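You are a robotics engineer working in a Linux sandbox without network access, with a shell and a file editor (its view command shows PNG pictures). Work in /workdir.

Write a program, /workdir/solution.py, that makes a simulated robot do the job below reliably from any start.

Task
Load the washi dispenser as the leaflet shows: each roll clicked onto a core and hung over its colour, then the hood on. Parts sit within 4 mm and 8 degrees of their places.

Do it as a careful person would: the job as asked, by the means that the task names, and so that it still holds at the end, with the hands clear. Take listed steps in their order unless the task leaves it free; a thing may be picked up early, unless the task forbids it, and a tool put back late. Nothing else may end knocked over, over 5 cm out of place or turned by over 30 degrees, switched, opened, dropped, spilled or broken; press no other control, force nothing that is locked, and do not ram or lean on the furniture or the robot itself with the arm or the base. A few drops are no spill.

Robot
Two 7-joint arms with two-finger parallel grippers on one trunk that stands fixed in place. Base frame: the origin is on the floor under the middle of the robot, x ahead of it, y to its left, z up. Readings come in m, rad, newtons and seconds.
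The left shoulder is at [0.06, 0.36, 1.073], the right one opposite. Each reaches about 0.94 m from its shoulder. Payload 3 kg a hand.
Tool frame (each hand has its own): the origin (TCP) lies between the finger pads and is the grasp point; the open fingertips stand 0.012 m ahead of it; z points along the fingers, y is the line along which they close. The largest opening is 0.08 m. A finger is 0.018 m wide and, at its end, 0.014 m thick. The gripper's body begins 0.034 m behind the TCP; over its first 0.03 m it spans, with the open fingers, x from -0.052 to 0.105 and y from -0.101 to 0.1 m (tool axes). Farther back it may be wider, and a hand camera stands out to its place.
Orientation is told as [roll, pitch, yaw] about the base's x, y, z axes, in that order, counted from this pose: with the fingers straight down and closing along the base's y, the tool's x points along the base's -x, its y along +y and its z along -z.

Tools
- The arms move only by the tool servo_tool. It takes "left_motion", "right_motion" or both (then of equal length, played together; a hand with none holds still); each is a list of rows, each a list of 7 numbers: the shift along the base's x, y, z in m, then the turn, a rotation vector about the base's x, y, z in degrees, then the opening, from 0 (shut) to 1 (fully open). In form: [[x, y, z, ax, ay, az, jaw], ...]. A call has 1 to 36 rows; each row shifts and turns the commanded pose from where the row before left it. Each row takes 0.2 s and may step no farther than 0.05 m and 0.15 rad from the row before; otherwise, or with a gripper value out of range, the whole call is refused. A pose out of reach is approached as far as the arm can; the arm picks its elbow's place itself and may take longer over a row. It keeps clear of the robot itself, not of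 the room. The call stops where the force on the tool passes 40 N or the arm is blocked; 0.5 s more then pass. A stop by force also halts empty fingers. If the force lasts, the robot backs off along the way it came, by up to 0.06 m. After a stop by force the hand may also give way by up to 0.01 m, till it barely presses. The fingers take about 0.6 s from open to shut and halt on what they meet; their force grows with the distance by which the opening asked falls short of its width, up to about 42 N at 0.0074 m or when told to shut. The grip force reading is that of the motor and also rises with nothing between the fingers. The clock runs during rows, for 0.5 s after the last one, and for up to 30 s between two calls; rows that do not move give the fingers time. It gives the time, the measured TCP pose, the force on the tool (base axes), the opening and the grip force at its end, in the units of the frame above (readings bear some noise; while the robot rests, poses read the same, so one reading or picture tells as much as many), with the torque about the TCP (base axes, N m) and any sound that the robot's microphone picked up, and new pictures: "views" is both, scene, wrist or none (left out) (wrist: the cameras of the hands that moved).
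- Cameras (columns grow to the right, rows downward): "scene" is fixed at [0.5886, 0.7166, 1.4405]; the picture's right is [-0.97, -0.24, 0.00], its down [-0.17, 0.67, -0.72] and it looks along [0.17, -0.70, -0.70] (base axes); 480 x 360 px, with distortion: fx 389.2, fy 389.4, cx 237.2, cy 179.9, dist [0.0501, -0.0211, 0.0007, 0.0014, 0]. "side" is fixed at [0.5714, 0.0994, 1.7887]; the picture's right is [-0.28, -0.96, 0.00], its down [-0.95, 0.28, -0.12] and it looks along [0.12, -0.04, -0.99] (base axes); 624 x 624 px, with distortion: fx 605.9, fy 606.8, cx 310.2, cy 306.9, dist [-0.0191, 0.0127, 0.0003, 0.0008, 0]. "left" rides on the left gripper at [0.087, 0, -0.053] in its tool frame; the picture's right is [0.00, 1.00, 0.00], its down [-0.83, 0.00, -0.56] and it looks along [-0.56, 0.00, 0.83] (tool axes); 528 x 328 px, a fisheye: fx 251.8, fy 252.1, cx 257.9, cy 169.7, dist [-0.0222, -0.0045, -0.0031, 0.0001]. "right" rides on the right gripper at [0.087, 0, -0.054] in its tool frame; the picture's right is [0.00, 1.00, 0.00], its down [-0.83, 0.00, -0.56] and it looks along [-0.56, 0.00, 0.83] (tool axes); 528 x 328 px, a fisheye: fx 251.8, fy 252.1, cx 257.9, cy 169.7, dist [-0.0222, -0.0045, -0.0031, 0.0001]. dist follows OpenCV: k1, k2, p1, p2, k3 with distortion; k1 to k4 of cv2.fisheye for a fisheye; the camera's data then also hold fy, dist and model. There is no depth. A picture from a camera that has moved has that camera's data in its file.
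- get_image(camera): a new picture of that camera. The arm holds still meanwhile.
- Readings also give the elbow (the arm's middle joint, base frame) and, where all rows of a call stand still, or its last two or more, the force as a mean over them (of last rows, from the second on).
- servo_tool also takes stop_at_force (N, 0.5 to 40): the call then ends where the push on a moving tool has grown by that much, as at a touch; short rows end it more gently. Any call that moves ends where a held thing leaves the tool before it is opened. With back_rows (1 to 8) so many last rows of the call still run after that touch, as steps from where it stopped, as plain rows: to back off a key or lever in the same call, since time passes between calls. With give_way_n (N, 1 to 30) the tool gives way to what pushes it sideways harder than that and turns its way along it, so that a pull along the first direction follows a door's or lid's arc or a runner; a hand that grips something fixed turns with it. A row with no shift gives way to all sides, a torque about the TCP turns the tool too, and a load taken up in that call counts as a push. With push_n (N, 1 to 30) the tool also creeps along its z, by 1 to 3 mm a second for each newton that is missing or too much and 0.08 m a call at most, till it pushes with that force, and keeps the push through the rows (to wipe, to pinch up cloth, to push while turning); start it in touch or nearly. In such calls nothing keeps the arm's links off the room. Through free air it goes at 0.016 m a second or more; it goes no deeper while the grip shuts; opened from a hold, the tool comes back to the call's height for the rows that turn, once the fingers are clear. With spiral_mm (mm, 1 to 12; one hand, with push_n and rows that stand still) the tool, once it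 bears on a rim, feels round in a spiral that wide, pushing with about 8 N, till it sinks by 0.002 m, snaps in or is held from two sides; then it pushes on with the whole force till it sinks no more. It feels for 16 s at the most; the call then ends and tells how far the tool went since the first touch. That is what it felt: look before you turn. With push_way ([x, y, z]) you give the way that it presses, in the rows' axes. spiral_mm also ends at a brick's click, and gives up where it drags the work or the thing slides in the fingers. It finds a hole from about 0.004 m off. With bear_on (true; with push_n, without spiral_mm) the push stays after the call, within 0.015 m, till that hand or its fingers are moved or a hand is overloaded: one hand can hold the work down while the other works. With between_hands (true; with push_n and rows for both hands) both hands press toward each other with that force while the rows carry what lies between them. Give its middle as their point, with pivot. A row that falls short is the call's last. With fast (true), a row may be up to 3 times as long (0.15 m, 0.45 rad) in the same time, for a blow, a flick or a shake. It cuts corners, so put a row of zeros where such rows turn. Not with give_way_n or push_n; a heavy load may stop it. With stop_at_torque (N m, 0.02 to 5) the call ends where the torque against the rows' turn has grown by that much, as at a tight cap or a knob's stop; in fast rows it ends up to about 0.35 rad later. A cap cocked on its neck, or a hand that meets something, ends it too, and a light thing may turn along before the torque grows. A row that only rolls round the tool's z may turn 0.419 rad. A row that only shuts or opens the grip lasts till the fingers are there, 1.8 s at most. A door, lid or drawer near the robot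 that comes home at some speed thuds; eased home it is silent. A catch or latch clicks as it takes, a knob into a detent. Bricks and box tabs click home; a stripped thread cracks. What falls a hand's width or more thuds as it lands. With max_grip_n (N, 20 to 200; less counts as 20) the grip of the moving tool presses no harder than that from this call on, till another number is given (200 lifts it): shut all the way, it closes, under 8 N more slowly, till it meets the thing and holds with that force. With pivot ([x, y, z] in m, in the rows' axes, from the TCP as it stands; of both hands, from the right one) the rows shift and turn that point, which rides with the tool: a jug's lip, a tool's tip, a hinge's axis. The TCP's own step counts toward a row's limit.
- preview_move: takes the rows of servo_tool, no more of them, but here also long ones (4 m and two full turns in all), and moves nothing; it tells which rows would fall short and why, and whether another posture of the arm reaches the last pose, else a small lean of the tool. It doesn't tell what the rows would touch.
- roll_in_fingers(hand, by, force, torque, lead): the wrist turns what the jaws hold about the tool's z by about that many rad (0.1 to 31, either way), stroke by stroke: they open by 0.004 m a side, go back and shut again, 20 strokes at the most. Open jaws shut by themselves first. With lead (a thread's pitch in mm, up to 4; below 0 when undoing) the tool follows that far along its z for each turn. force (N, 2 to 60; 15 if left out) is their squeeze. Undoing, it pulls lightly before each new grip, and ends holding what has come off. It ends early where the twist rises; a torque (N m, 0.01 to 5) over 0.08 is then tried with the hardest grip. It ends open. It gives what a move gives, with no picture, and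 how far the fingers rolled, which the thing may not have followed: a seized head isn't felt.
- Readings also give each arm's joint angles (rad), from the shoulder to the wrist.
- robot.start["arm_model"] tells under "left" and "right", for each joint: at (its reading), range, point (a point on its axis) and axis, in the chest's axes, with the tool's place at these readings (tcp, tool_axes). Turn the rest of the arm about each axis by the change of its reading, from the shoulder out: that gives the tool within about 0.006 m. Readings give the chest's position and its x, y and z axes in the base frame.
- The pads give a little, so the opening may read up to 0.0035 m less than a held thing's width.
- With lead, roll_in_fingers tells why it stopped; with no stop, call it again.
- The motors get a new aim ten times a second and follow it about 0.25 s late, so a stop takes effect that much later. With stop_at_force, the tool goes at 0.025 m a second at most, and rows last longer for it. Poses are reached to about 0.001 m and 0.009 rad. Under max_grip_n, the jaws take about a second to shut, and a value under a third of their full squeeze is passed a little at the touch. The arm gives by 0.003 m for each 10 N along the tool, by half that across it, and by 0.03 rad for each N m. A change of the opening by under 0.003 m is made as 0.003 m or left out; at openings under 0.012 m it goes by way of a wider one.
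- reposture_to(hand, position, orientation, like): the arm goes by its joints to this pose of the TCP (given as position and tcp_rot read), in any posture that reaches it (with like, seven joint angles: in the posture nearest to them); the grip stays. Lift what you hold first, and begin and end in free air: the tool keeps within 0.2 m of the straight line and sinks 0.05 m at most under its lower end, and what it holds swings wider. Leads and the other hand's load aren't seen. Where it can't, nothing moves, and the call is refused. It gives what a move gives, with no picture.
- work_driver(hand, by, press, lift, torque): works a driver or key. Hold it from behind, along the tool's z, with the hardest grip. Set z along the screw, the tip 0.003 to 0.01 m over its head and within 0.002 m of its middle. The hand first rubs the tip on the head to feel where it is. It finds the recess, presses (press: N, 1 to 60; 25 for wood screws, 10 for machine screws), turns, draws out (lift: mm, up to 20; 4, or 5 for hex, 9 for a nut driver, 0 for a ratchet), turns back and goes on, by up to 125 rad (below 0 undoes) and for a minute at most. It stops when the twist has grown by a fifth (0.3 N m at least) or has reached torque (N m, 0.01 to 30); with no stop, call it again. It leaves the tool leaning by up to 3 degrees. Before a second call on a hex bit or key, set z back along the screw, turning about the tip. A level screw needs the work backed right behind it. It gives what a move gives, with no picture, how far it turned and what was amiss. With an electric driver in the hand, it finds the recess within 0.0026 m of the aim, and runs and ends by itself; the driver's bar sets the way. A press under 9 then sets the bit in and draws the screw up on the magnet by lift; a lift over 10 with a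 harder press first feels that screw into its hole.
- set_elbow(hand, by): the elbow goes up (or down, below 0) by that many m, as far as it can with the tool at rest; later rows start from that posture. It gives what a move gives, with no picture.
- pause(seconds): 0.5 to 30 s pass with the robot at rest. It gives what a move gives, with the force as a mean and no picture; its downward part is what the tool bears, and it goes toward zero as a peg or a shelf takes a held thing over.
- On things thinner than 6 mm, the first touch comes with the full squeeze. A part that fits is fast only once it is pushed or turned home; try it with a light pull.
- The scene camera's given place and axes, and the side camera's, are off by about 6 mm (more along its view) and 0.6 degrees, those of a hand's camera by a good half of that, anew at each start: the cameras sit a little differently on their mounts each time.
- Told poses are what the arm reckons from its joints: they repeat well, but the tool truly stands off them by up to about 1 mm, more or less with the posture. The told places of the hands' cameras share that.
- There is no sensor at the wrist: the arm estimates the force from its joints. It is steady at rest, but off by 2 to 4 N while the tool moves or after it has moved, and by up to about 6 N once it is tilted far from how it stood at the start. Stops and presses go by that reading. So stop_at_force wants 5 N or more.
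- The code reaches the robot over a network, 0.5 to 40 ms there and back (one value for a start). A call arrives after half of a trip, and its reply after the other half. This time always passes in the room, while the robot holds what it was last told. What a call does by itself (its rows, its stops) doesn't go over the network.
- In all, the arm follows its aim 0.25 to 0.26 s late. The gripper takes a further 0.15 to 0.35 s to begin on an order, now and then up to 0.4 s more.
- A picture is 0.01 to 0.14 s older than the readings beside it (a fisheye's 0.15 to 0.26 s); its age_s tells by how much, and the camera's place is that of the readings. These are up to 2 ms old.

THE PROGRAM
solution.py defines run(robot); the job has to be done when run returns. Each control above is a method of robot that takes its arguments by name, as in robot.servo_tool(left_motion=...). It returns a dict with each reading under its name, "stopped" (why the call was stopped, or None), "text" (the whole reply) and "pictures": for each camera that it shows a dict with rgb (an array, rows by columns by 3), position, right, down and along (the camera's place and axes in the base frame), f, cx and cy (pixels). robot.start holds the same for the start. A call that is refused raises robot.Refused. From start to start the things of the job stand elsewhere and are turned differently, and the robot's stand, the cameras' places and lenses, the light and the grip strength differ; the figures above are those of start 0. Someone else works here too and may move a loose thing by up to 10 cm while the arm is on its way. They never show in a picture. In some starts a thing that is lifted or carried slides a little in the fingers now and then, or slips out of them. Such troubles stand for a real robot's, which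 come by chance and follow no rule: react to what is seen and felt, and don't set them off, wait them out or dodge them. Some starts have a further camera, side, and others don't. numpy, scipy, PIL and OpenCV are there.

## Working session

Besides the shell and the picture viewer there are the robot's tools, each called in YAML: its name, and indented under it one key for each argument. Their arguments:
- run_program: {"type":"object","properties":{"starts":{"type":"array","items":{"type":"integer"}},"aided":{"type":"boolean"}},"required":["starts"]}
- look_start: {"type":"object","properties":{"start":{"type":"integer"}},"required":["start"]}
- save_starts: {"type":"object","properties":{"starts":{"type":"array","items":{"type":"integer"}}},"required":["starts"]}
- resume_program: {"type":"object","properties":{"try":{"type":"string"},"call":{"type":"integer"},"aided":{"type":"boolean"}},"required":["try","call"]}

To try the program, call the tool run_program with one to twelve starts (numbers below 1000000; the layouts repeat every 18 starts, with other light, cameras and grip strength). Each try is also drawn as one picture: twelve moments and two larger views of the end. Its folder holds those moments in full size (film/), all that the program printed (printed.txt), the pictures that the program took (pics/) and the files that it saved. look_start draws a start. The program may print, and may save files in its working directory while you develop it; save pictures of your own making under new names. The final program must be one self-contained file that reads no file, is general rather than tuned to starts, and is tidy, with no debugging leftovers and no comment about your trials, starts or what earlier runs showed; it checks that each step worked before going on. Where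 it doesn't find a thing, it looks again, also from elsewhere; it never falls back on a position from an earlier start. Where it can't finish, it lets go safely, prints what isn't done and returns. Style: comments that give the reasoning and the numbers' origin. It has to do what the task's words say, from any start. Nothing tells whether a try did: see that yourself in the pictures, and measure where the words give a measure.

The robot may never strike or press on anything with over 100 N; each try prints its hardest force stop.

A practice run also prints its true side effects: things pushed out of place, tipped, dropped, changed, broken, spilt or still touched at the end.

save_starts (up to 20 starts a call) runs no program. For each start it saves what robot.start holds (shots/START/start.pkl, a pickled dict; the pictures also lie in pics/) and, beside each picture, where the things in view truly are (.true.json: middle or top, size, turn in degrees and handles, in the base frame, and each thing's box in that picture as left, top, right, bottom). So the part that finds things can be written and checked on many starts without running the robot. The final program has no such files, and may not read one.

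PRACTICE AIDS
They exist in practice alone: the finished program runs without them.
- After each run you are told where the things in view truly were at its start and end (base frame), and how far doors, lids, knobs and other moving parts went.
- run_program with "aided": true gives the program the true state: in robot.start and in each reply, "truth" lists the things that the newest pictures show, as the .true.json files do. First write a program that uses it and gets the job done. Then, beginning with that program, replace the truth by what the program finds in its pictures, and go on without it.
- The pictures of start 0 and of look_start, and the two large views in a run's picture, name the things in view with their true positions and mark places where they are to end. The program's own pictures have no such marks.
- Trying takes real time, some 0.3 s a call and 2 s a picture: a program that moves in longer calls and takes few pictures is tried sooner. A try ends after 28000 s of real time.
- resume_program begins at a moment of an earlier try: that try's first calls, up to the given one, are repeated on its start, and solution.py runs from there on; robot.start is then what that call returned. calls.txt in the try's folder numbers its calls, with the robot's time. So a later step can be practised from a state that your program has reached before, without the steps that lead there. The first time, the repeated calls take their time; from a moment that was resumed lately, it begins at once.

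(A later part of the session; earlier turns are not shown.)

```bash
cd /workdir && cat src/c_vision.py src/d_things.py
```

```text
# ---------------------------------------------------------------------------------------------------------------------
# Pictures: what colour a pixel is, where an outline runs, and the pose that puts the outline there
# ---------------------------------------------------------------------------------------------------------------------
# log(R/G) and log(B/G) of the materials under white light, read from pictures of them. The hood's knob is "yellow".
CHROMA = {"white": (0, 0), "board": (-0.125, -0.06), "wood": (0.16, -0.345),
          "red": (0.68, -0.085), "orange": (0.42, -0.32), "yellow": (0.17, -0.68),
          "green": (-0.155, -0.29), "blue": (-0.305, 0.18), "purple": (0.245, 0.28)}
WIDE, NARROW = (6, 4, 3, 2, 1.5), (3, 2, 1.5)       # how many pixels off an edge is sought, round by round


class View:
    """One picture of a hand camera."""

    def __init__(self, arm, picture):
        self.arm, self.tool, self.width, self.lens = arm, arm.pose, arm.width, picture
        self.rgb = cv2.GaussianBlur(picture["rgb"].astype(np.float32), (0, 0), 0.6)
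        # The lens lights a circle of 1.05 rad about its axis; within it, the fingers hide what lies behind them.
        self.clear = np.zeros(self.rgb.shape[:2], np.float32)
        cv2.circle(self.clear, (round(picture["cx"]), round(picture["cy"])), round(0.99 * picture["f"]), 1, -1)
        self.clear[:2] = self.clear[-18:] = 0
        for side in (-1, 1):
            pad = grid((-10, 10), (-1, 18), (13.5, -14))
            link = grid((-14, 14), (14, 38), (-8, -36))
            for finger in (pad, link):
                self.cover(apply(self.tool, (finger * MM + arm.width / 2 * Y) * (1, side, 1)))
        self.balance()

    def cover(self, points):
        """Marks what these points surround as hidden."""
        cv2.fillConvexPoly(self.clear, cv2.convexHull(self.project(points).round().astype(np.int32)), 0)

    def balance(self):
        """Takes the camera's colour cast out. `shares` then tells how well each pixel fits each material."""
        log = np.log(self.rgb * self.arm.gains + 4)
        chroma = log[..., ::2] - log[..., 1:2]
        fits = []
        for own in np.float32(list(CHROMA.values())):
            # Glare pales a colour and shade deepens it, by about a third; its hue stays.
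            depth = np.clip(chroma @ own / (own @ own + 1e-9), 0.72, 1.8)
            fits.append(np.exp(-np.sum((chroma - depth[..., None] * own) ** 2, axis=-1) / (2 * 0.06 ** 2)))
        self.shares = dict(zip(CHROMA, fits / (np.sum(fits, axis=0) + 0.01)))
        # A clear wall has no colour, but dims what is behind it by a tenth or so: only steps in this layer mean anything.
        self.shares["glass"] = -6 * log.mean(axis=-1)

    @property
    def camera(self):
        return self.tool @ self.arm.mount

    def project(self, points, camera=None):
        """The pixels of points, by OpenCV's fisheye model."""
        camera = self.camera if camera is None else camera
        local = (points - camera[:3, 3]) @ camera[:3, :3]
        off_axis = np.hypot(local[..., 0], local[..., 1]) + 1e-12
        theta = np.minimum(np.arctan2(off_axis, local[..., 2]), 1.5)
        scale = theta * np.polyval([*self.lens["dist"][::-1], 1], theta ** 2) / off_axis
        return local[..., :2] * scale[..., None] * (self.lens["f"], self.lens["fy"]) + (self.lens["cx"], self.lens["cy"])

    @staticmethod
    def read(layer, pixels):
        """The values of a picture-sized layer at the pixels (at least two axes of them); 0 outside."""
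        where = pixels.reshape(len(pixels), -1, 2).astype(np.float32)
        return cv2.remap(layer, where, None, cv2.INTER_LINEAR).reshape(pixels.shape[:-1] + layer.shape[2:])

    def shows(self, points, blocks=()):
        """Which of the points are in the picture and behind neither the hand nor any of the blocks."""
        shown = self.read(self.clear, self.project(points)[None])[0] > 0.99
        if blocks:
            sight = unit(self.camera[:3, 3] - points)[:, None] * np.arange(2, 90, 4)[:, None] * MM
            shown &= clearance(points[:, None] + sight, blocks) > 0
        return shown

    def scale(self, point):
        """The length that one pixel spans at the point."""
        return np.linalg.norm(point - self.camera[:3, 3]) / self.lens["f"]


@dataclass
class Part:
    """A convex part of a thing. The parts of one thing are stacked along its z."""
    corners: np.ndarray
    material: str
    side: int = 1               # 1: the material lies inside the outline, -1: outside
    skirt: float = 0.0          # a side wall this high lies under it, whose foot could be taken for the outline


def along_ring(ring, spacing):
    """Evenly spaced points on a closed line, and the way along it at each."""
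    steps = np.roll(ring, -1, axis=0) - ring
    ends = np.cumsum(np.linalg.norm(steps, axis=1))
    count = int(np.clip(ends[-1] / spacing, 8, 200))
    at = (np.arange(count) + 0.5) * ends[-1] / count
    index = np.searchsorted(ends, at)
    along = unit(steps[index])
    return ring[index] + steps[index] - along * (ends[index] - at)[:, None], along


def outlines(parts, view, pose, spacing):
    """The stretches of outline where the camera should see a material end, `spacing` pixels from point to point.

    Yields the material, the points, the way along the outline and the way toward the material, in the base frame.
    """
    eye = (view.camera[:3, 3] - pose[:3, 3]) @ pose[:3, :3]
    # Of stacked parts, one can only hide those that lie farther along z from the eye.
    parts = sorted(parts, key=lambda part: max(part.corners[:, 2].min() - eye[2], eye[2] - part.corners[:, 2].max()))
    rings, walls = [], []
    for part in parts:
        rays = part.corners - eye
        local = rays @ around(eye, unit(rays).mean(axis=0))[:3, :3]
        ring = cv2.convexHull(np.float32(1e3 * local[:, :2] / local[:, 2:]), returnPoints=False).ravel()
        rings.append(part.corners[ring])
        walls.append(unit(np.cross(rays[ring], np.roll(rays[ring], -1, axis=0))))
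    pixel = view.scale(pose[:3, 3])
    for rank, part in enumerate(parts):
        points, along = along_ring(rings[rank], spacing * pixel)
        inward = part.side * unit(np.cross(points - eye, along))
        stretches = {}
        open_ = part.skirt * inward[:, 2] < 0.6 * pixel
        for other_rank, other in enumerate(parts):
            # Outlines less than two pixels apart blur into one, so neither of them is used.
            inside = (unit(points - eye) @ walls[other_rank].T).min(axis=1) * view.lens["f"]
            if other.material == "glass":
                open_ &= (inside > 2) | (other_rank >= rank)        # it hides nothing
            elif other is not part:
                if other_rank > rank and other.material != part.material:
                    stretches[other.material] = stretches.get(other.material, False) | open_ & (inside > 2)
                open_ &= inside < -2
        stretches[None] = open_
        for behind, chosen in stretches.items():
            # Shade greys the white parts, so a colour next to them tells their outline better.
            material, side = (behind, -1) if behind and part.material == "white" else (part.material, 1)
            if chosen.any():
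                yield material, apply(pose, points[chosen]), along[chosen] @ pose[:3, :3].T, side * inward[chosen] @ pose[:3, :3].T


def scan(parts, views, poses, shifts, gap, count=1):
    """Tries each pose at each shift. Returns the `count` poses, each at its best shift, that explain most outline.

    The two sides of an outline are read `gap` away from it, so that is how finely the tries have to be spaced.
    """
    scores = np.zeros((len(poses), len(shifts)))
    for score, pose in zip(scores, poses):
        for view in views:
            for material, points, _, inward in outlines(parts, view, pose, 9):
                inner, outer = (view.project(points + side * gap * inward + shifts[:, None]) for side in (1, -1))
                contrast = view.read(view.shares[material], inner) - view.read(view.shares[material], outer)
                score += np.sum((np.clip(contrast, -1, 1) - 0.1) * view.read(view.clear, outer), axis=1)
    return [shift(shifts[scores[best].argmax()]) @ poses[best] for best in np.argsort(-scores.max(axis=1))[:count]]


@dataclass
class Edges:
    """Where one view shows the outline of a thing: each point of the thing lies on a line normal . pixel = level."""
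    view: View
    points: np.ndarray      # in the thing's frame
    normals: np.ndarray
    levels: np.ndarray
    shown: int              # how many points of the outline were in sight, found or not ...
    total: int              # ... and how many it has

    def misses(self, pose, camera=None):
        return np.sum(self.view.project(apply(pose, self.points), camera) * self.normals, axis=1) - self.levels


def find_edges(parts, view, pose, reach, blocks):
    """Looks across the outline, `reach` pixels either way, for the sharpest change of colour where the material ends."""
    across = np.arange(-reach - 2, reach + 2.1, 0.5)
    found, shown, total = [np.empty((0, 6))], 0, 0
    for material, points, along, inward in outlines(parts, view, pose, 3.5):
        total += len(points)
        usable = view.shows(points, blocks)
        points, along, inward = points[usable], along[usable], inward[usable]
        if not len(points):
            continue
        shown += len(points)
        pixels = view.project(points)
        tangents = unit(view.project(points + 1e-4 * along) - pixels)
        normals = tangents[:, ::-1] * (1, -1)
        normals *= np.sign(np.sum(normals * (view.project(points + 1e-4 * inward) - pixels), axis=1))[:, None]
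        strip = (pixels[:, None, None] + normals[:, None, None] * across[:, None, None]
                 + tangents[:, None, None] * np.array([[-1.2], [0], [1.2]]))
        colour, share = (view.read(layer, strip).mean(axis=2) for layer in (view.rgb, view.shares[material]))
        change = np.linalg.norm(colour[:, 4:-2] - colour[:, 2:-4], axis=-1)     # one sample more than `ends` each way
        ends = np.clip(share[:, 8:] - share[:, :-8], 0, 0.6)
        peaks = (change[:, 1:-1] >= change[:, :-2]) & (change[:, 1:-1] > change[:, 2:])
        rating = peaks * (ends > 0.2) * ends * change[:, 1:-1] * np.exp(-0.5 * (across[4:-4] / reach) ** 2)
        rows = np.flatnonzero(rating.max(axis=1) > 0)
        best = rating[rows].argmax(axis=1)
        before, peak, after = (change[rows, best + step] for step in range(3))
        offset = across[best + 4] + 0.25 * (before - after) / (before - 2 * peak + after)   # the top of a parabola
        found.append(np.column_stack([(points[rows] - pose[:3, 3]) @ pose[:3, :3], normals[rows],
                                      np.sum(pixels[rows] * normals[rows], axis=1) + offset]))
    found = np.vstack(found)
    return Edges(view, found[:, :3], found[:, 3:5], found[:, 5], shown, total)


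def nudge(change):
    """A small motion: a shift in m and a rotation vector in degrees."""
    pose = shift(change[:3])
    pose[:3, :3] = cv2.Rodrigues(np.radians(change[3:]))[0]
    return pose


def settle(misses, values, tolerance):
    """Gauss-Newton steps toward values that make the misses (pixels) small. Each value is in units of its own prior
    spread about 0; a miss counts less and less past `tolerance`, as it is then likely another thing's edge."""
    for _ in range(3):
        now = misses(values)
        slopes = np.array([misses(values + step) - now for step in 1e-3 * np.eye(len(values))]) / 1e-3
        weighted = slopes / (tolerance ** 2 + now ** 2 + now ** 4 / (4 * tolerance ** 2))
        values = values - np.linalg.solve(weighted @ slopes.T + np.eye(len(values)), weighted @ now + values)
    return values


@dataclass
class Sighting:
    pose: np.ndarray
    agreement: float        # the share of the outline in sight that was found where the pose has it
    sight: float            # the share of the outline that was in sight
    evidence: float         # points found, less half of those missed


def fit(parts, views, guess, spread, blocks=(), reaches=WIDE):
    """Refines a pose. `spread` says how far it may be off along (mm) and about (degrees) each of its own axes."""
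    spread = np.multiply(spread, (MM, MM, MM, 1, 1, 1))
    values = np.zeros(6)

    def misses(trial):
        return np.concatenate([[], *(each.misses(guess @ nudge(trial * spread)) for each in edges)])

    for reach in reaches:
        edges = [find_edges(parts, view, guess @ nudge(values * spread), reach, blocks) for view in views]
        values = settle(misses, values, 0.4 * reach)
    shown = sum(each.shown for each in edges)
    hits = np.sum(np.abs(misses(values)) < 1.2)
    return Sighting(guess @ nudge(values * spread), hits / max(shown, 1), shown / max(sum(each.total for each in edges), 1),
                    hits - (shown - hits) / 2)


def best_fit(parts, views, guesses, spread, blocks=(), reaches=WIDE):
    return max((fit(parts, views, guess, spread, blocks, reaches) for guess in guesses), key=lambda found: found.evidence)


# ---------------------------------------------------------------------------------------------------------------------
# The things: how each looks, what room it takes and how it is held
# ---------------------------------------------------------------------------------------------------------------------
BOARD_PARTS = [Part(box(BOARD_HALF, 0, -BOARD_THICK), "wood", side=-1)]
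FLANGE = Part(drum(FLANGE_R, FLANGE_Z, -ROLL_HALF), "white")
CORE_PARTS = [FLANGE, Part(drum(HUB_R, -ROLL_HALF, HUB_TOP), "white")]
KNOB_PARTS = [Part(drum(KNOB_R, *KNOB_Z), "yellow"), Part(drum(STEM_R, HOOD_ROOF, KNOB_Z[0]), "yellow")]


class Thing:
    """Something loose. While it is missing, `pose` is None and `last` tells where to begin looking.

    A search begins with patches of `material` about `radius` in size at each of the `heights` over the floor, the
    likeliest first. `spread` is how far a guess may be off (see fit), `sure` the agreement that settles the matter.
    """
    pose = last = None
    placed = False

    def lose(self, pose=None):
        self.last, self.pose, self.placed = (self.pose if pose is None else pose)[:3, 3], None, False

    def twins(self, pose):
        """Other poses that look much the same."""
        return []


class Dispenser(Thing):
    name = "dispenser"
    material, radius, heights = "wood", PLATE[1], (PLATE[2],)
    spread, sure = (3, 3, 0.3, 0, 0, 2), 0.5

    @staticmethod
    def parts():
        patches = [Part(box((PATCH_HALF, PATCH_HALF), PLINTH[2]) + (PATCH_X, y, 0), colour)
                   for colour, y in zip(COLOURS, BAY_Y)]
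        return [Part(box(PLATE, PLATE[2]), "wood", skirt=PLATE[2]), *patches]

    def guesses(self, views, point, thorough):
        poses = [upright(point - PLATE[2] * Z, yaw) for yaw in range(0, 360, 4)]
        return scan(self.parts(), views, poses, grid(span(0.03, 0.005), span(0.04, 0.005), (0,)), 5 * MM)

    @staticmethod
    def uprights(pose):
        return block(pose, UPRIGHT[0], 3 * BAY_PITCH + UPRIGHT[1], UPRIGHT[2])

    def blocks(self):
        return [block(self.pose, *PLATE[:2], PLINTH[2]), self.uprights(self.pose)]


class Roll(Thing):
    radius, heights = 27 * MM, np.array([9, 22, 41, 58]) * MM   # lying, standing, on a post, on top of the bays
    spread, sure = (4, 4, 4, 8, 8, 0), 0.65
    width, opening = 2 * ROLL_R, 64 * MM        # 10 mm to spare on either side
    symmetry, turn_cost = 10, 0                 # any of the hand's turns will do
    least_back = 3 * MM
    hover = 48 * MM         # held this far over its place, it hides neither a core nor a bay

    def __init__(self, colour):
        self.material, self.name = colour, colour + " roll"
        self.cored = False

    def parts(self, width=np.inf):
        tape = drum(ROLL_R, -ROLL_HALF, ROLL_HALF)
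        cards = [drum(CARD_R, side * (ROLL_HALF + 0.01 * MM)) for side in (1, -1)]
        if self.cored:
            pins = [drum(PIN_R, HUB_TOP, PIN_Z), drum(PIN_R, -PIN_Z, FLANGE_Z)]
            return [Part(tape, self.material), FLANGE, *(Part(corners, "white") for corners in [cards[0], *pins])]
        # Without a core the roll goes oval in a grip of that width, along y. The pads make it read 1.5 mm short.
        oval = (1, min(1, (width + 1.5 * MM) / self.width), 1)
        return [Part(tape * oval, self.material), *(Part(corners * oval, "white") for corners in cards)]

    def guesses(self, views, point, thorough):
        tilts = range(0, 181 if self.cored else 91, 18) if thorough or self.cored else (0, 15)
        poses = [upright(point, azimuth, tilt) for tilt in tilts
                 for azimuth in np.linspace(0, 360, 1 + round(15 * np.sin(np.radians(tilt))), endpoint=False)]
        shifts = grid(span(0.015, 0.003), span(0.015, 0.003), span(0.006, 0.006))
        return scan(self.parts(), views, poses, shifts, 2.5 * MM, count=3)

    def twins(self, pose):
        # Which side the flange is on is known from the post, until the roll has once gone missing.
        return [pose @ spin(X, 180)] if self.cored and self.last is not None else []

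    def in_hand(self, view, held):
        """The pads centre a roll and square it up; it can only slide and turn in their plane."""
        parts = self.parts(view.width)
        guess = view.tool @ shift(held[:3, 3] * (1, 0, 1)) @ spin(Y, np.degrees(np.arctan2(held[0, 2], held[2, 2])))
        shifts = grid(span(0.014, 0.002), (0,), span(0.014, 0.002)) @ view.tool[:3, :3].T
        others = scan(parts, [view], [guess @ spin(Y, turn) for turn in span(24, 4)], shifts, 1.5 * MM, count=4)
        found = best_fit(parts, [view], [guess, *others], self.spread)
        view.cover(apply(found.pose, parts[0].corners))
        return found

    def outline(self):
        pins = [(0, 0, -PIN_Z), (0, 0, PIN_Z)] if self.cored else np.empty((0, 3))
        return np.vstack([drum(ROLL_R, -ROLL_HALF, ROLL_HALF, count=12), pins])

    def blocks(self):
        frame = around(self.pose[:3, 3], self.pose[:3, 2])
        cos, sin = abs(frame[2, 2]), abs(frame[2, 0])
        half_x = ROLL_R * cos + (ROLL_HALF + MM) * sin
        top = (self.outline() @ frame[2, :3]).max()
        return [block(frame, half_x, ROLL_R, top, min(half_x, ROLL_R) * cos)]

    @staticmethod
    def over_ground(scene, frames, points):
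        """How high the points are over what the fingertips must not touch, and which way is up."""
        on_plinth = clearance(points[..., None, :] * (1, 1, 0), scene.dispenser.blocks()[:1]) < 4 * MM
        return points[..., 2] - scene.floor_height(points, margin=4 * MM) - on_plinth * (PLINTH[2] + MM), Z

    @staticmethod
    def nearest_like(target, pose):
        """Of the poses that come to the same as the target, the one least turned from `pose`."""
        return aligned(pose, target[:3, 3], target[:3, 2])


class Hood(Thing):
    name = "hood"
    material, radius, heights = "yellow", 13 * MM, np.array([73, 90, 110, 130, 55, 35]) * MM     # of its knob
    spread, sure = (3, 3, 3, 2, 4, 2), 0.55
    width, opening = 20 * MM, 46 * MM
    symmetry, turn_cost = 180, 2        # with the jaws along its length, the camera sees both its ends
    least_back = 0.0
    hover = 65 * MM         # its rim is then 12 mm over the hung rolls

    @staticmethod
    def parts(width=None):
        # The eye looks through two walls, but through only one where it sees out of the open bottom.
        rim = HOOD_FOOT + 1.2 * MM      # where the rounded edge shows
        return [Part(box(HOOD_HALF, rim, HOOD_ROOF), "glass"), Part(box(HOOD_HALF - HOOD_WALL, rim), "glass", side=-1),
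                *KNOB_PARTS]

    @staticmethod
    def knob(views, point):
        pose, = scan(KNOB_PARTS, views, [shift(point)], grid(*[span(0.012, 0.002)] * 3), 2 * MM)
        return fit(KNOB_PARTS, views, pose, (3, 3, 3, 0, 0, 0))

    def guesses(self, views, point, thorough):
        knob = self.knob(views, point)
        if knob.agreement < 0.3:
            return []
        tilts = grid(span(90, 10), span(24, 12)) if thorough else grid(span(8, 4), (0,))
        poses = [knob.pose @ spin(Z, yaw) @ spin(X, nod) @ spin(Y, tilt)
                 for yaw in range(-90, 90, 6 if thorough else 4) for tilt, nod in tilts]
        return scan(self.parts()[:2], views[:2], poses, np.zeros((1, 3)), (6 if thorough else 4) * MM, count=4)

    def in_hand(self, view, held):
        """What lies behind the clear walls has stronger edges than they have, so only two motions are looked for:
        the knob sliding down between the pads, and the hood swinging about them."""
        guess, = scan(KNOB_PARTS, [view], [view.tool @ held], grid((0,), (0,), np.arange(-12, 3) * MM), 1.5 * MM)
        guess = fit(KNOB_PARTS, [view], guess, (0.4, 0.4, 2, 0, 0, 0), reaches=NARROW).pose
        swings = [guess @ spin(held[1, :3], swing) for swing in span(4, 0.5)]
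        others = scan(self.parts(), [view], swings, np.zeros((1, 3)), MM, count=2)
        return best_fit(self.parts(), [view], [guess, *others], (0.6, 0.6, 0.6, 0.4, 0.6, 0.4), reaches=NARROW)

    @staticmethod
    def outline():
        return grid(span(HOOD_HALF[0], 0.03), span(HOOD_HALF[1], 0.017), (HOOD_FOOT,))

    def blocks(self):
        frame = upright(self.pose[:3, 3], np.degrees(np.arctan2(-self.pose[0, 1], self.pose[1, 1])))
        corners = apply(np.linalg.inv(frame) @ self.pose, box(HOOD_HALF, HOOD_FOOT, HOOD_ROOF))
        low, high = corners.min(axis=0), corners.max(axis=0)
        return [block(frame @ shift((low + high) / 2), *(high - low) / 2),
                block(self.pose, KNOB_R, KNOB_R, KNOB_Z[1], KNOB_R)]

    @staticmethod
    def over_ground(scene, frames, points):
        """Here it is the roof that lies under the fingertips."""
        return apply(np.linalg.inv(frames), points)[..., 2] - HOOD_ROOF, frames[..., :3, 2]

    @staticmethod
    def nearest_like(target, pose):
        return min((target, target @ spin(Z, 180)), key=lambda each: turn_between(each, pose))


class Scene:
    """Where the program believes things to be."""

    def __init__(self):
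        self.board = None       # the middle of its top, y toward the cores
        self.posts = []         # the frame that a core has on each post
        self.cores = []         # the frames of the cores that are still free
        self.dispenser, self.rolls, self.hood = Dispenser(), [Roll(colour) for colour in COLOURS], Hood()
        self.things = [self.dispenser, *self.rolls, self.hood]

    def missing(self):
        return [thing for thing in self.things if thing.pose is None]

    def place(self, thing):
        """Where a roll or the hood is to end. The leaflet shows every flange toward the red end."""
        if thing is self.hood:
            return self.dispenser.pose @ shift((0, 0, PLATE[2] - HOOD_FOOT))
        return self.dispenser.pose @ upright((0, BAY_Y[self.rolls.index(thing)], AXLE_Z), -90, 90)

    def update(self, thing, pose):
        thing.pose = pose
        if thing is self.dispenser:
            for carried in self.things:
                if carried.placed:
                    carried.pose = self.place(carried)

    def floor_height(self, points, margin=0.0):
        """The height of the board or the table under the points."""
        local = (points - self.board[:3, 3]) @ self.board[:3, :2]
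        return self.board[2, 3] - BOARD_THICK * np.any(np.abs(local) > np.add(BOARD_HALF, margin), axis=-1)

    def floor(self):
        return [block(self.board, *BOARD_HALF, 0), block(self.board, 2, 2, -BOARD_THICK)]

    def room(self):
        """Fences: the table ends at a wall 0.24 m right of the board, and the leaflet leans back behind the board."""
        fences = [block(self.board @ shift((0, -BOARD_HALF[1] - 0.235 - 1, 0)), 2, 1, 2)]
        for top in np.arange(1, 5) * 0.065:     # four steps up the leaflet, which goes back by half its height
            fences.append(block(self.board @ shift((BOARD_HALF[0] + 0.07 + top / 2 + 0.5, 0, 0)), 0.5, 0.35, top))
        return fences

    def standing(self, *without):
        """What is known to stand on board and table."""
        blocks = [block(post, POST_R, POST_R, POST_TOP - SEAT_Z, POST_R) for post in self.posts]
        for core in self.cores:
            blocks += [block(core, FLANGE_R, FLANGE_R, HUB_TOP, FLANGE_R), block(core, 7 * MM, 7 * MM, PIN_Z)]
        for thing in self.things:
            if thing.pose is not None and thing not in without:
                blocks += thing.blocks()
        return blocks

    def blocks(self, *without):
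        """What the hands must clear. While a thing is missing it may stand anywhere, as tall as the hood when on."""
        return [block(self.board, 1, 1, KNOB_Z[1] - HOOD_FOOT + PLATE[2])] if self.missing() else self.standing(*without)

    def screens(self, thing):
        """What may hide the thing from the cameras."""
        if thing is self.hood:
            return []       # it is taller than all else, and a wall hidden here and there does no harm
        if thing is self.dispenser and thing.pose is not None:
            return self.standing(thing, self.hood) + [thing.uprights(thing.pose)]
        return self.standing(thing, self.hood)

    def free_spots(self, thing, near, room):
        """(cost, position) of spots on the board with that much room around them; the nearer, the cheaper."""
        spots = apply(self.board, grid(span(0.12, 0.02), span(0.32, 0.02), (0,)))
        gap = clearance(spots[:, None], self.blocks(thing))
        cost = np.linalg.norm(spots[:, :2] - near[:2], axis=1) / 0.1 + shortfall(gap, room + 25 * MM, room)
        return [(each, spot) for each, spot in zip(cost, spots) if np.isfinite(each)]
```

```bash
cd /workdir && cat src/e_plan.py src/f_eyes.py
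```

```text
# ---------------------------------------------------------------------------------------------------------------------
# Choosing grips and ways
# ---------------------------------------------------------------------------------------------------------------------
TURNS = np.arange(-180, 180, 10)        # the hand's turn about the axis of what it takes
HOVER = 55 * MM                         # from this far over a grip the camera has the thing in its middle
PARKED = {"left": shift((0.36, 0.34, 1.10)) @ DOWN, "right": shift((0.36, -0.34, 1.10)) @ DOWN}


def finger_points(opening):
    """Points on both fingers in the tool frame: 18 mm wide, 14 mm thick at the tip and thicker toward the hand."""
    x, side, outer, z = grid((-9, 0, 9), (-1, 1), (0, 1), (12, 0, -12, -24)).T
    return np.stack([x * MM, side * (opening / 2 + outer * (17 - z / 4) * MM), z * MM], axis=1)


def hand_points():
    """Points on the rest of the hand in the tool frame: its body, the box on its back, the camera and the wrist."""
    across = np.linspace(-104, 104, 15)
    camera = [(x, y, z) for x, z in ((94, -49), (111, -71), (92, -84), (75, -61), (55, -78)) for y in (-15, 0, 15)]
    return np.vstack([grid((-20, 0, 20), across, (-35,)), grid((-28, 28), across[::2], (-70,)),
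                      grid((-30, -52), (-20, 0, 20), (-45, -81)), camera, drum(45, -108, count=12)]) * MM


HAND = hand_points()


def shortfall(value, good, least):
    """A cost that is 0 from `good` on, 1 at `least` and endless below that."""
    return np.where(value < least, np.inf, (np.maximum(good - value, 0) / (good - least)) ** 2)


@dataclass
class Plan:
    """How one arm takes a thing and where it sets it down."""
    arm: Arm
    cost: float
    grip: np.ndarray        # the tool in the thing's frame
    target: np.ndarray      # where the thing goes
    take: np.ndarray        # the tool as it takes the thing ...
    put: np.ndarray         # ... and as it lets go
    q: np.ndarray           # the posture for `take`
    height: float = 0.0     # of the tool while it carries

    def stops(self):
        """The corners of the way from taking to letting go."""
        return [raised(pose, self.height - pose[2, 3]) for pose in (self.take, self.put)] + [self.put]


class Planner:
    """Rates grips by the room that hand and arm have, and by how far the joints are from their limits."""

    def __init__(self, arms, scene):
        self.arms, self.scene = arms, scene
        # One arm works at a time, so each has to clear the other only where that one is parked.
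        self.parked = {arm: arm.chain.solve(PARKED[arm.side][None])[0][0] for arm in arms}
        self.failed = {arm: [] for arm in arms}     # tool poses where something went wrong, so that others are tried

    def other(self, arm):
        return self.arms[1 - self.arms.index(arm)]

    def arm_clearance(self, arm, q):
        middles, radii = arm.chain.spheres(q)
        other = self.other(arm)
        others, other_radii = other.chain.spheres(self.parked[other][None])
        between = np.linalg.norm(middles[:, :, None] - others[0], axis=3) - radii[:, None] - other_radii
        # The hand's own points are finer than its balls, so only the arm above it is held against the room.
        room = clearance(middles[:, :7, None], self.scene.room()) - radii[:7]
        return np.minimum(between.min(axis=(1, 2)), room.min(axis=1))

    def hand_clearance(self, tools, opening):
        points = apply(tools, np.vstack([HAND, finger_points(opening)]))
        return clearance(points, self.scene.blocks() + self.scene.floor() + self.scene.room())

    def backed_off(self, tools, thing, frames):
        """The tool poses drawn back along the fingers until the tips are 2.5 mm over whatever lies under them."""
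        tips = finger_points(thing.opening)
        tips = apply(tools, tips[tips[:, 2] > 10 * MM])
        heights, up = thing.over_ground(self.scene, frames, tips)
        tools = np.array(tools)
        along = tools[..., :3, 2]
        back = (2.5 * MM - heights.min(axis=-1)) / np.maximum(-np.sum(along * up, axis=-1), 0.3)
        tools[..., :3, 3] -= along * np.maximum(back, thing.least_back)[..., None]
        return tools

    def rate(self, arm, thing, frames, leans):
        """Cost, posture and tool pose (frames x leans x turns) of every way to hold `thing` at each of the frames."""
        grips = np.array([[spin(Z, turn) @ spin(Y, lean) @ DOWN for turn in TURNS] for lean in leans])
        frames = np.asarray(frames)[:, None, None]
        tools = self.backed_off(frames @ grips, thing, frames)
        # Past 56 degrees from straight down the hand meets the board; the jaws stay about level so both tips clear.
        slant = np.abs(90 - angle(tools[..., :3, 1], Z))
        cost = np.where((angle(tools[..., :3, 2], -Z) < 56) & (slant < 21), 0.06 * slant, np.inf)
        cost += np.array(list(leans.values()))[:, None] + 0.1 * (distance(tools, frames) / (4 * MM)) ** 2
        cost += thing.turn_cost * np.sin(np.radians(TURNS)) ** 2
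        for failed in self.failed[arm]:
            cost += 3 * (distance(tools, failed) < 15 * MM) * (turn_between(tools, failed) < 18)

        live = np.isfinite(cost)
        hand, fingers = apply(tools[live], HAND), apply(tools[live], finger_points(thing.opening))
        blocks = self.scene.blocks(thing)
        gap = np.minimum(clearance(fingers, blocks), clearance(hand, blocks + self.scene.floor()))
        cost[live] += 5 * shortfall(gap, 14 * MM, 2.5 * MM)
        cost[live] += 3 * shortfall(clearance(np.hstack([hand, fingers]), self.scene.room()), 50 * MM, 0)

        live = np.isfinite(cost)
        q = np.zeros(cost.shape + (7,))
        if live.any():
            q[live], margin = arm.chain.solve(tools[live])
            cost[live] += 3 * shortfall(margin, 0.35, 0.06) + 3 * shortfall(self.arm_clearance(arm, q[live]), 0.04, 0)
            cost += 0.1 * (q[..., 6] + 0.5) ** 2        # of equal grips, the one that leaves the wrist mid-range
        return cost, q, tools

    def ease(self, thing, frames, leans, arms=None):
        """For each frame, the cost of the best way to hold the thing there."""
        return np.min([self.rate(arm, thing, frames, leans)[0].min(axis=(1, 2)) for arm in arms or self.arms], axis=0)

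    def plan(self, thing, leans, targets, then=None):
        """The best way to bring the thing to one of the targets, given as (cost, frame), or None.

        `leans` maps each angle allowed between the fingers and the thing's axis to its cost; `then` gives the cost of
        the next step for some frames.
        """
        targets = sorted(targets, key=lambda target: target[0])
        takes = {arm: self.rate(arm, thing, [thing.pose], leans) for arm in self.arms}
        # A round thing can be set down at any turn about its axis; the hood only one way round or the other.
        mismatch = np.where((TURNS[:, None] - TURNS) % thing.symmetry == 0, 0, np.inf)
        cheapest = min(cost.min() for cost, _, _ in takes.values())
        best = None
        for first in range(0, len(targets), 12):
            prior, frames = map(np.array, zip(*targets[first:first + 12]))
            if np.isinf(cheapest) or best and best.cost < cheapest + prior[0] + 2:
                break
            prior = prior + (then(frames) if then else 0)
            for arm, (take_cost, take_q, take) in takes.items():
                usable = np.isfinite(take_cost[0]).any(axis=1)
                if not usable.any():
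                    continue
                take_cost, take_q, take = take_cost[0, usable], take_q[0, usable], take[0, usable]
                put_cost, put_q, put = self.rate(arm, thing, frames, {lean: 0 for lean in np.array(list(leans))[usable]})
                effort = np.linalg.norm(take_q[None, :, :, None] - put_q[:, :, None], axis=-1)
                cost = prior[:, None, None, None] + take_cost[..., None] + put_cost[:, :, None] + mismatch + 0.3 * effort
                for f, lean, a, b in zip(*np.unravel_index(np.argsort(cost, axis=None)[:25], cost.shape)):
                    if cost[f, lean, a, b] >= (best.cost if best else np.inf):
                        break
                    grip = np.linalg.inv(thing.pose) @ take[lean, a]
                    plan = Plan(arm, cost[f, lean, a, b], grip, frames[f], take[lean, a],
                                frames[f] @ spin(Z, TURNS[b] - TURNS[a]) @ grip, take_q[lean, a])
                    if self.set_height(plan, thing):
                        best = plan
        return best

    def set_height(self, plan, thing):
        """Finds the lowest height at which the thing can be carried, since a slip from low down does least harm."""
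        points = np.vstack([HAND, finger_points(thing.opening), apply(np.linalg.inv(plan.grip), thing.outline())])
        lowest = max(plan.take[2, 3] + 25 * MM, plan.put[2, 3] + thing.hover)
        for plan.height in lowest + np.arange(0, 0.13, 0.01):
            stops = plan.stops()
            across = apply(way(stops[0], stops[1:2], step=15 * MM), points)
            if clearance(across, self.scene.blocks(thing) + self.scene.floor()).min() > 10 * MM:
                return (clearance(across, self.scene.room()).min() > 0
                        and self.can_follow(plan.arm, plan.q, way(plan.take, stops, step=0.08), 0.04))
        return False

    def can_follow(self, arm, q, path, least_margin):
        postures, margin = arm.chain.follow(q, path)
        return margin > least_margin and self.arm_clearance(arm, postures).min() > 0

    def free_way(self, arm, goal, q_goal, onward=()):
        """Stops on which the empty hand gets to the goal by plain rows and can go on from there, or None."""
        points = np.vstack([HAND, finger_points(arm.opening)])
        lowest = max(arm.aim[2, 3], goal[2, 3])
        for height in lowest + np.arange(0, 0.13, 0.02):
            stops = [raised(pose, height - pose[2, 3]) for pose in (arm.aim, goal)] + [goal]
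            across = apply(way(stops[0], stops[1:2], step=20 * MM), points)
            if clearance(across, self.scene.blocks() + self.scene.floor()).min() > 15 * MM:
                path = way(arm.aim, stops, step=0.08)
                postures, _ = arm.chain.follow(arm.q, path)
                # Plain rows let the elbow wander; half a radian off the planned posture is where it is put right.
                if (np.abs(postures[-1] - q_goal).max() < 0.5 and clearance(across, self.scene.room()).min() > 0
                        and self.can_follow(arm, arm.q, np.concatenate([path, way(goal, onward, step=0.08)]), 0.1)):
                    return stops
                return None
        return None

    def viewpoint(self, arm, point, yaw, lean, reach):
        """A tool pose and posture whose camera looks at the point from `reach` away, or from as near as can be."""
        tool = spin(Z, yaw) @ spin(Y, lean) @ DOWN
        camera = tool @ arm.mount
        tool = shift(point - reach * camera[:3, 2] - camera[:3, 3]) @ tool
        shifts = grid(np.arange(-0.24, 0.121, 0.03), np.arange(-0.15, 0.151, 0.05), (0, 0.03, 0.06))
        tools = np.array([shift(each) @ tool for each in shifts])
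        q, margin = arm.chain.solve(tools)
        gap = self.hand_clearance(tools, FULL_OPENING)
        cost = (np.linalg.norm(shifts, axis=1) / 0.05 + shortfall(margin, 0.3, 0.1) + shortfall(gap, 0.03, 0.018)
                + shortfall(self.arm_clearance(arm, q), 0.04, 0.01))
        best = np.argmin(cost)
        return cost[best], tools[best], q[best]


# ---------------------------------------------------------------------------------------------------------------------
# Finding the things
# ---------------------------------------------------------------------------------------------------------------------
def nearest(views, point, count=3):
    """The views that show the point largest."""
    ring = drum(15 * MM, 0, count=6) + point
    return sorted((view for view in views if view.shows(ring).mean() > 0.6), key=lambda view: view.scale(point))[:count]


class Eyes:
    """Keeps the scene up to date from the hand cameras' pictures."""

    def __init__(self, robot, arms, scene):
        self.robot, self.arms, self.scene = robot, arms, scene

    def view(self, arm):
        picture = self.robot.get_image(camera=arm.side)["pictures"][arm.side]
        if arm.mount is None:
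            told = shift(picture["position"])
            axes = np.transpose([picture["right"], picture["down"], picture["along"]])
            told[:3, :3] = Rotation.from_matrix(axes).as_matrix()
            arm.mount = np.linalg.inv(arm.pose) @ told
        return View(arm, picture)

    # -- once, at the start ---------------------------------------------------------------------------------------

    def find_board(self, views):
        """The board is the rectangle of its size that has wood all round it. Its colour sets the white balance."""
        # Tried are all places on a table between 0.66 and 0.84 m high where the arms could work.
        shifts = grid(span(0.27, 0.012), span(0.24, 0.012), span(0.09, 0.03))
        pose, = scan(BOARD_PARTS, views, [shift((0.6, 0.0, 0.75))], shifts, 14 * MM)
        turns = [pose @ spin(Z, yaw) for yaw in span(12, 1.5)]
        pose, = scan(BOARD_PARTS, views, turns, grid(*[span(0.02, 0.005)] * 3), 7 * MM)
        points = apply(pose, grid(span(0.9 * BOARD_HALF[0], 0.01), span(0.9 * BOARD_HALF[1], 0.01), (0,)))
        if not all(view.shows(points).any() for view in views):
            return False
        for view in views:
            seen = np.median(view.read(view.rgb, view.project(points[view.shows(points)])[None])[0], axis=0)
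            view.arm.gains = np.float32(np.exp(np.insert(CHROMA["board"], 1, 0)) * seen[1] / seen)
            view.balance()
        found = fit(BOARD_PARTS, views, pose, (10, 10, 10, 0, 0, 2))
        self.scene.board = found.pose
        return found.agreement > 0.3

    def gauge(self, view):
        """The dispenser's edges in one view, or None. Each view gets a fit of its own, as the camera may be 6 mm off."""
        dispenser = self.scene.dispenser
        shifts = grid(span(0.016, 0.002), span(0.016, 0.002), (0,))
        pose, = scan(dispenser.parts(), [view], [dispenser.pose], shifts, 2.5 * MM)
        found = fit(dispenser.parts(), [view], pose, (3, 3, 5, 1, 1, 2), [dispenser.uprights(pose)])
        if found.agreement > 0.4 and found.sight > 0.3:
            return find_edges(dispenser.parts(), view, found.pose, 1.5, [dispenser.uprights(found.pose)])
        return None

    def calibrate(self, edges, overview):
        """Finds how the cameras truly sit: only with the true mounts do all views of the dispenser agree on its pose.

        Returns False if they can't be made to agree, as when the dispenser was moved between them.
        """
        guess, told = self.scene.dispenser.pose, [arm.mount for arm in self.arms]
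        # The spreads of the dispenser's pose, of each mount and of the tool's pose in each view, by the robot's notes.
        spreads = [(5, 5, 5, 0, 0, 2)] + [(3, 3, 3, 0.4, 0.4, 0.4)] * 2 + [(0.4, 0.4, 0.4, 0.08, 0.08, 0.08)] * len(edges)
        spreads = np.multiply(spreads, (MM, MM, MM, 1, 1, 1))

        def poses(values):
            changes = [nudge(each) for each in values.reshape(-1, 6) * spreads]
            return guess @ changes[0], dict(zip(self.arms, np.matmul(told, changes[1:3]))), changes[3:]

        def misses(values):
            dispenser, mounts, errors = poses(values)
            return np.concatenate([each.misses(dispenser, each.view.tool @ error @ mounts[each.view.arm])
                                   for each, error in zip(edges, errors)])

        values = np.zeros(spreads.size)
        for tolerance in (10, 3, 0.8):
            values = settle(misses, values, tolerance)
        hits = np.split(np.abs(misses(values)) < 1.2, np.cumsum([len(each.points) for each in edges[:-1]]))
        if min(each.mean() for each in hits) < 0.6:
            return False
        self.scene.dispenser.pose, mounts, _ = poses(values)
        for arm in self.arms:
            arm.mount = mounts[arm]
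        board = raised(self.scene.board, self.scene.dispenser.pose[2, 3] - self.scene.board[2, 3])
        self.scene.board = fit(BOARD_PARTS, overview, board, (5, 5, 0, 0, 0, 1)).pose
        return True

    def find_cores(self, views):
        """The frames of the cores that stand on posts."""
        cores = []
        for point in self.patches(views, "white", SEAT_Z + HUB_TOP, FLANGE_R + 2 * MM, 12, on_board=True):
            core = self.core(nearest(views, point), shift(point - HUB_TOP * Z))
            if core is not None and all(distance(core, other) > 2 * FLANGE_R for other in cores):
                cores.append(core)
        return cores

    # -- searching ------------------------------------------------------------------------------------------------

    def patches(self, views, material, height, radius, count, on_board=False):
        """Where, at that height over board or table, the views agree most on a patch of the material of that size."""
        step = 4 * MM
        xs, ys = span(0.3, step), span(0.6, step)
        points = apply(self.scene.board, grid(xs, ys, (0,))).reshape(len(xs), len(ys), 3)
        floor = self.scene.floor_height(points)
        points[..., 2] = floor + height
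        votes, weights = 0, 0
        for view in views:
            pixels = view.project(points)
            rays = view.camera[:3, 3] - points
            # Near and steep views count most.
            weight = view.read(view.clear, pixels) * np.abs(0.3 * rays[..., 2] / np.sum(rays ** 2, axis=-1)) ** 3
            votes, weights = votes + weight * view.read(view.shares[material], pixels), weights + weight
        votes = votes / (weights + 0.01) * (floor == self.scene.board[2, 3] if on_board else 1)
        away = np.hypot(*np.meshgrid(*[span(1.5 * radius, step)] * 2)) / radius
        middle, rim = 1.0 * (away < 1), 1.0 * (abs(away - 1.25) < 0.25)
        votes = cv2.filter2D(votes, -1, middle / middle.sum() - rim / rim.sum())
        tops = (votes == cv2.dilate(votes, np.ones((11, 11)))) & (votes > 0.03)
        tops &= clearance(points[..., None, :], self.scene.room()) > 0      # the leaflet has pictures of everything
        return points[tops][np.argsort(-votes[tops])[:count]]

    def search(self, thing, views, thorough):
        """The likeliest sighting of a missing thing, or None. Unless `thorough`, it must lie as such things do."""
        best = None
        for height in thing.heights if thorough else thing.heights[:1]:
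            for point in self.patches(views, thing.material, height, thing.radius, 3, thing is self.scene.dispenser):
                near = nearest(views, point)
                guesses = thing.guesses(near, point, thorough) if near else []
                if guesses:
                    found = best_fit(thing.parts(), near, guesses, thing.spread, self.scene.screens(thing))
                    if found.sight > 0.35 and (best is None or found.agreement > best.agreement):
                        best = found
                        if best.agreement > thing.sure:
                            return best
        return best

    # -- close looks ----------------------------------------------------------------------------------------------

    def confirm(self, thing, views):
        """Measures the thing anew where it should be, give or take 16 mm. If it isn't there, it is missing."""
        parts, blocks = thing.parts(), self.scene.screens(thing)
        shifted = scan(parts, views, [thing.pose], grid(span(0.016, 0.002), span(0.016, 0.002), (0,)), 2 * MM)
        found = best_fit(parts, views, [thing.pose, *shifted], thing.spread, blocks)
        for twin in thing.twins(found.pose):
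            other = fit(parts, views, twin, thing.spread, blocks)
            if other.evidence > 1.1 * abs(found.evidence):
                found = other
        if found.sight < 0.15:
            return True         # too little of it is in sight to say anything new
        if found.agreement < thing.sure - 0.1:
            thing.lose()
            return False
        self.scene.update(thing, found.pose)
        return True

    def review(self, view, but):
        """Marks as missing whatever the view should show plainly and doesn't: someone has moved it."""
        for thing in self.scene.things:
            if thing is not but and not thing.placed and view.scale(thing.pose[:3, 3]) < 1.1 * MM:
                found = fit(thing.parts(), [view], thing.pose, thing.spread, self.scene.screens(thing), (4, 2))
                if found.sight > 0.6 and found.agreement < thing.sure - 0.3:
                    thing.lose()

    @staticmethod
    def core(views, guess):
        """The frame of a core that stands on its post within 12 mm of the guess, or None."""
        pose, = scan(CORE_PARTS, views, [guess], grid(span(0.012, 0.002), span(0.012, 0.002), (0,)), 2 * MM)
        found = fit(CORE_PARTS, views, pose, (3, 3, 0.3, 0, 0, 0), reaches=WIDE[1:])
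        return found.pose if found.agreement > 0.5 else None
```

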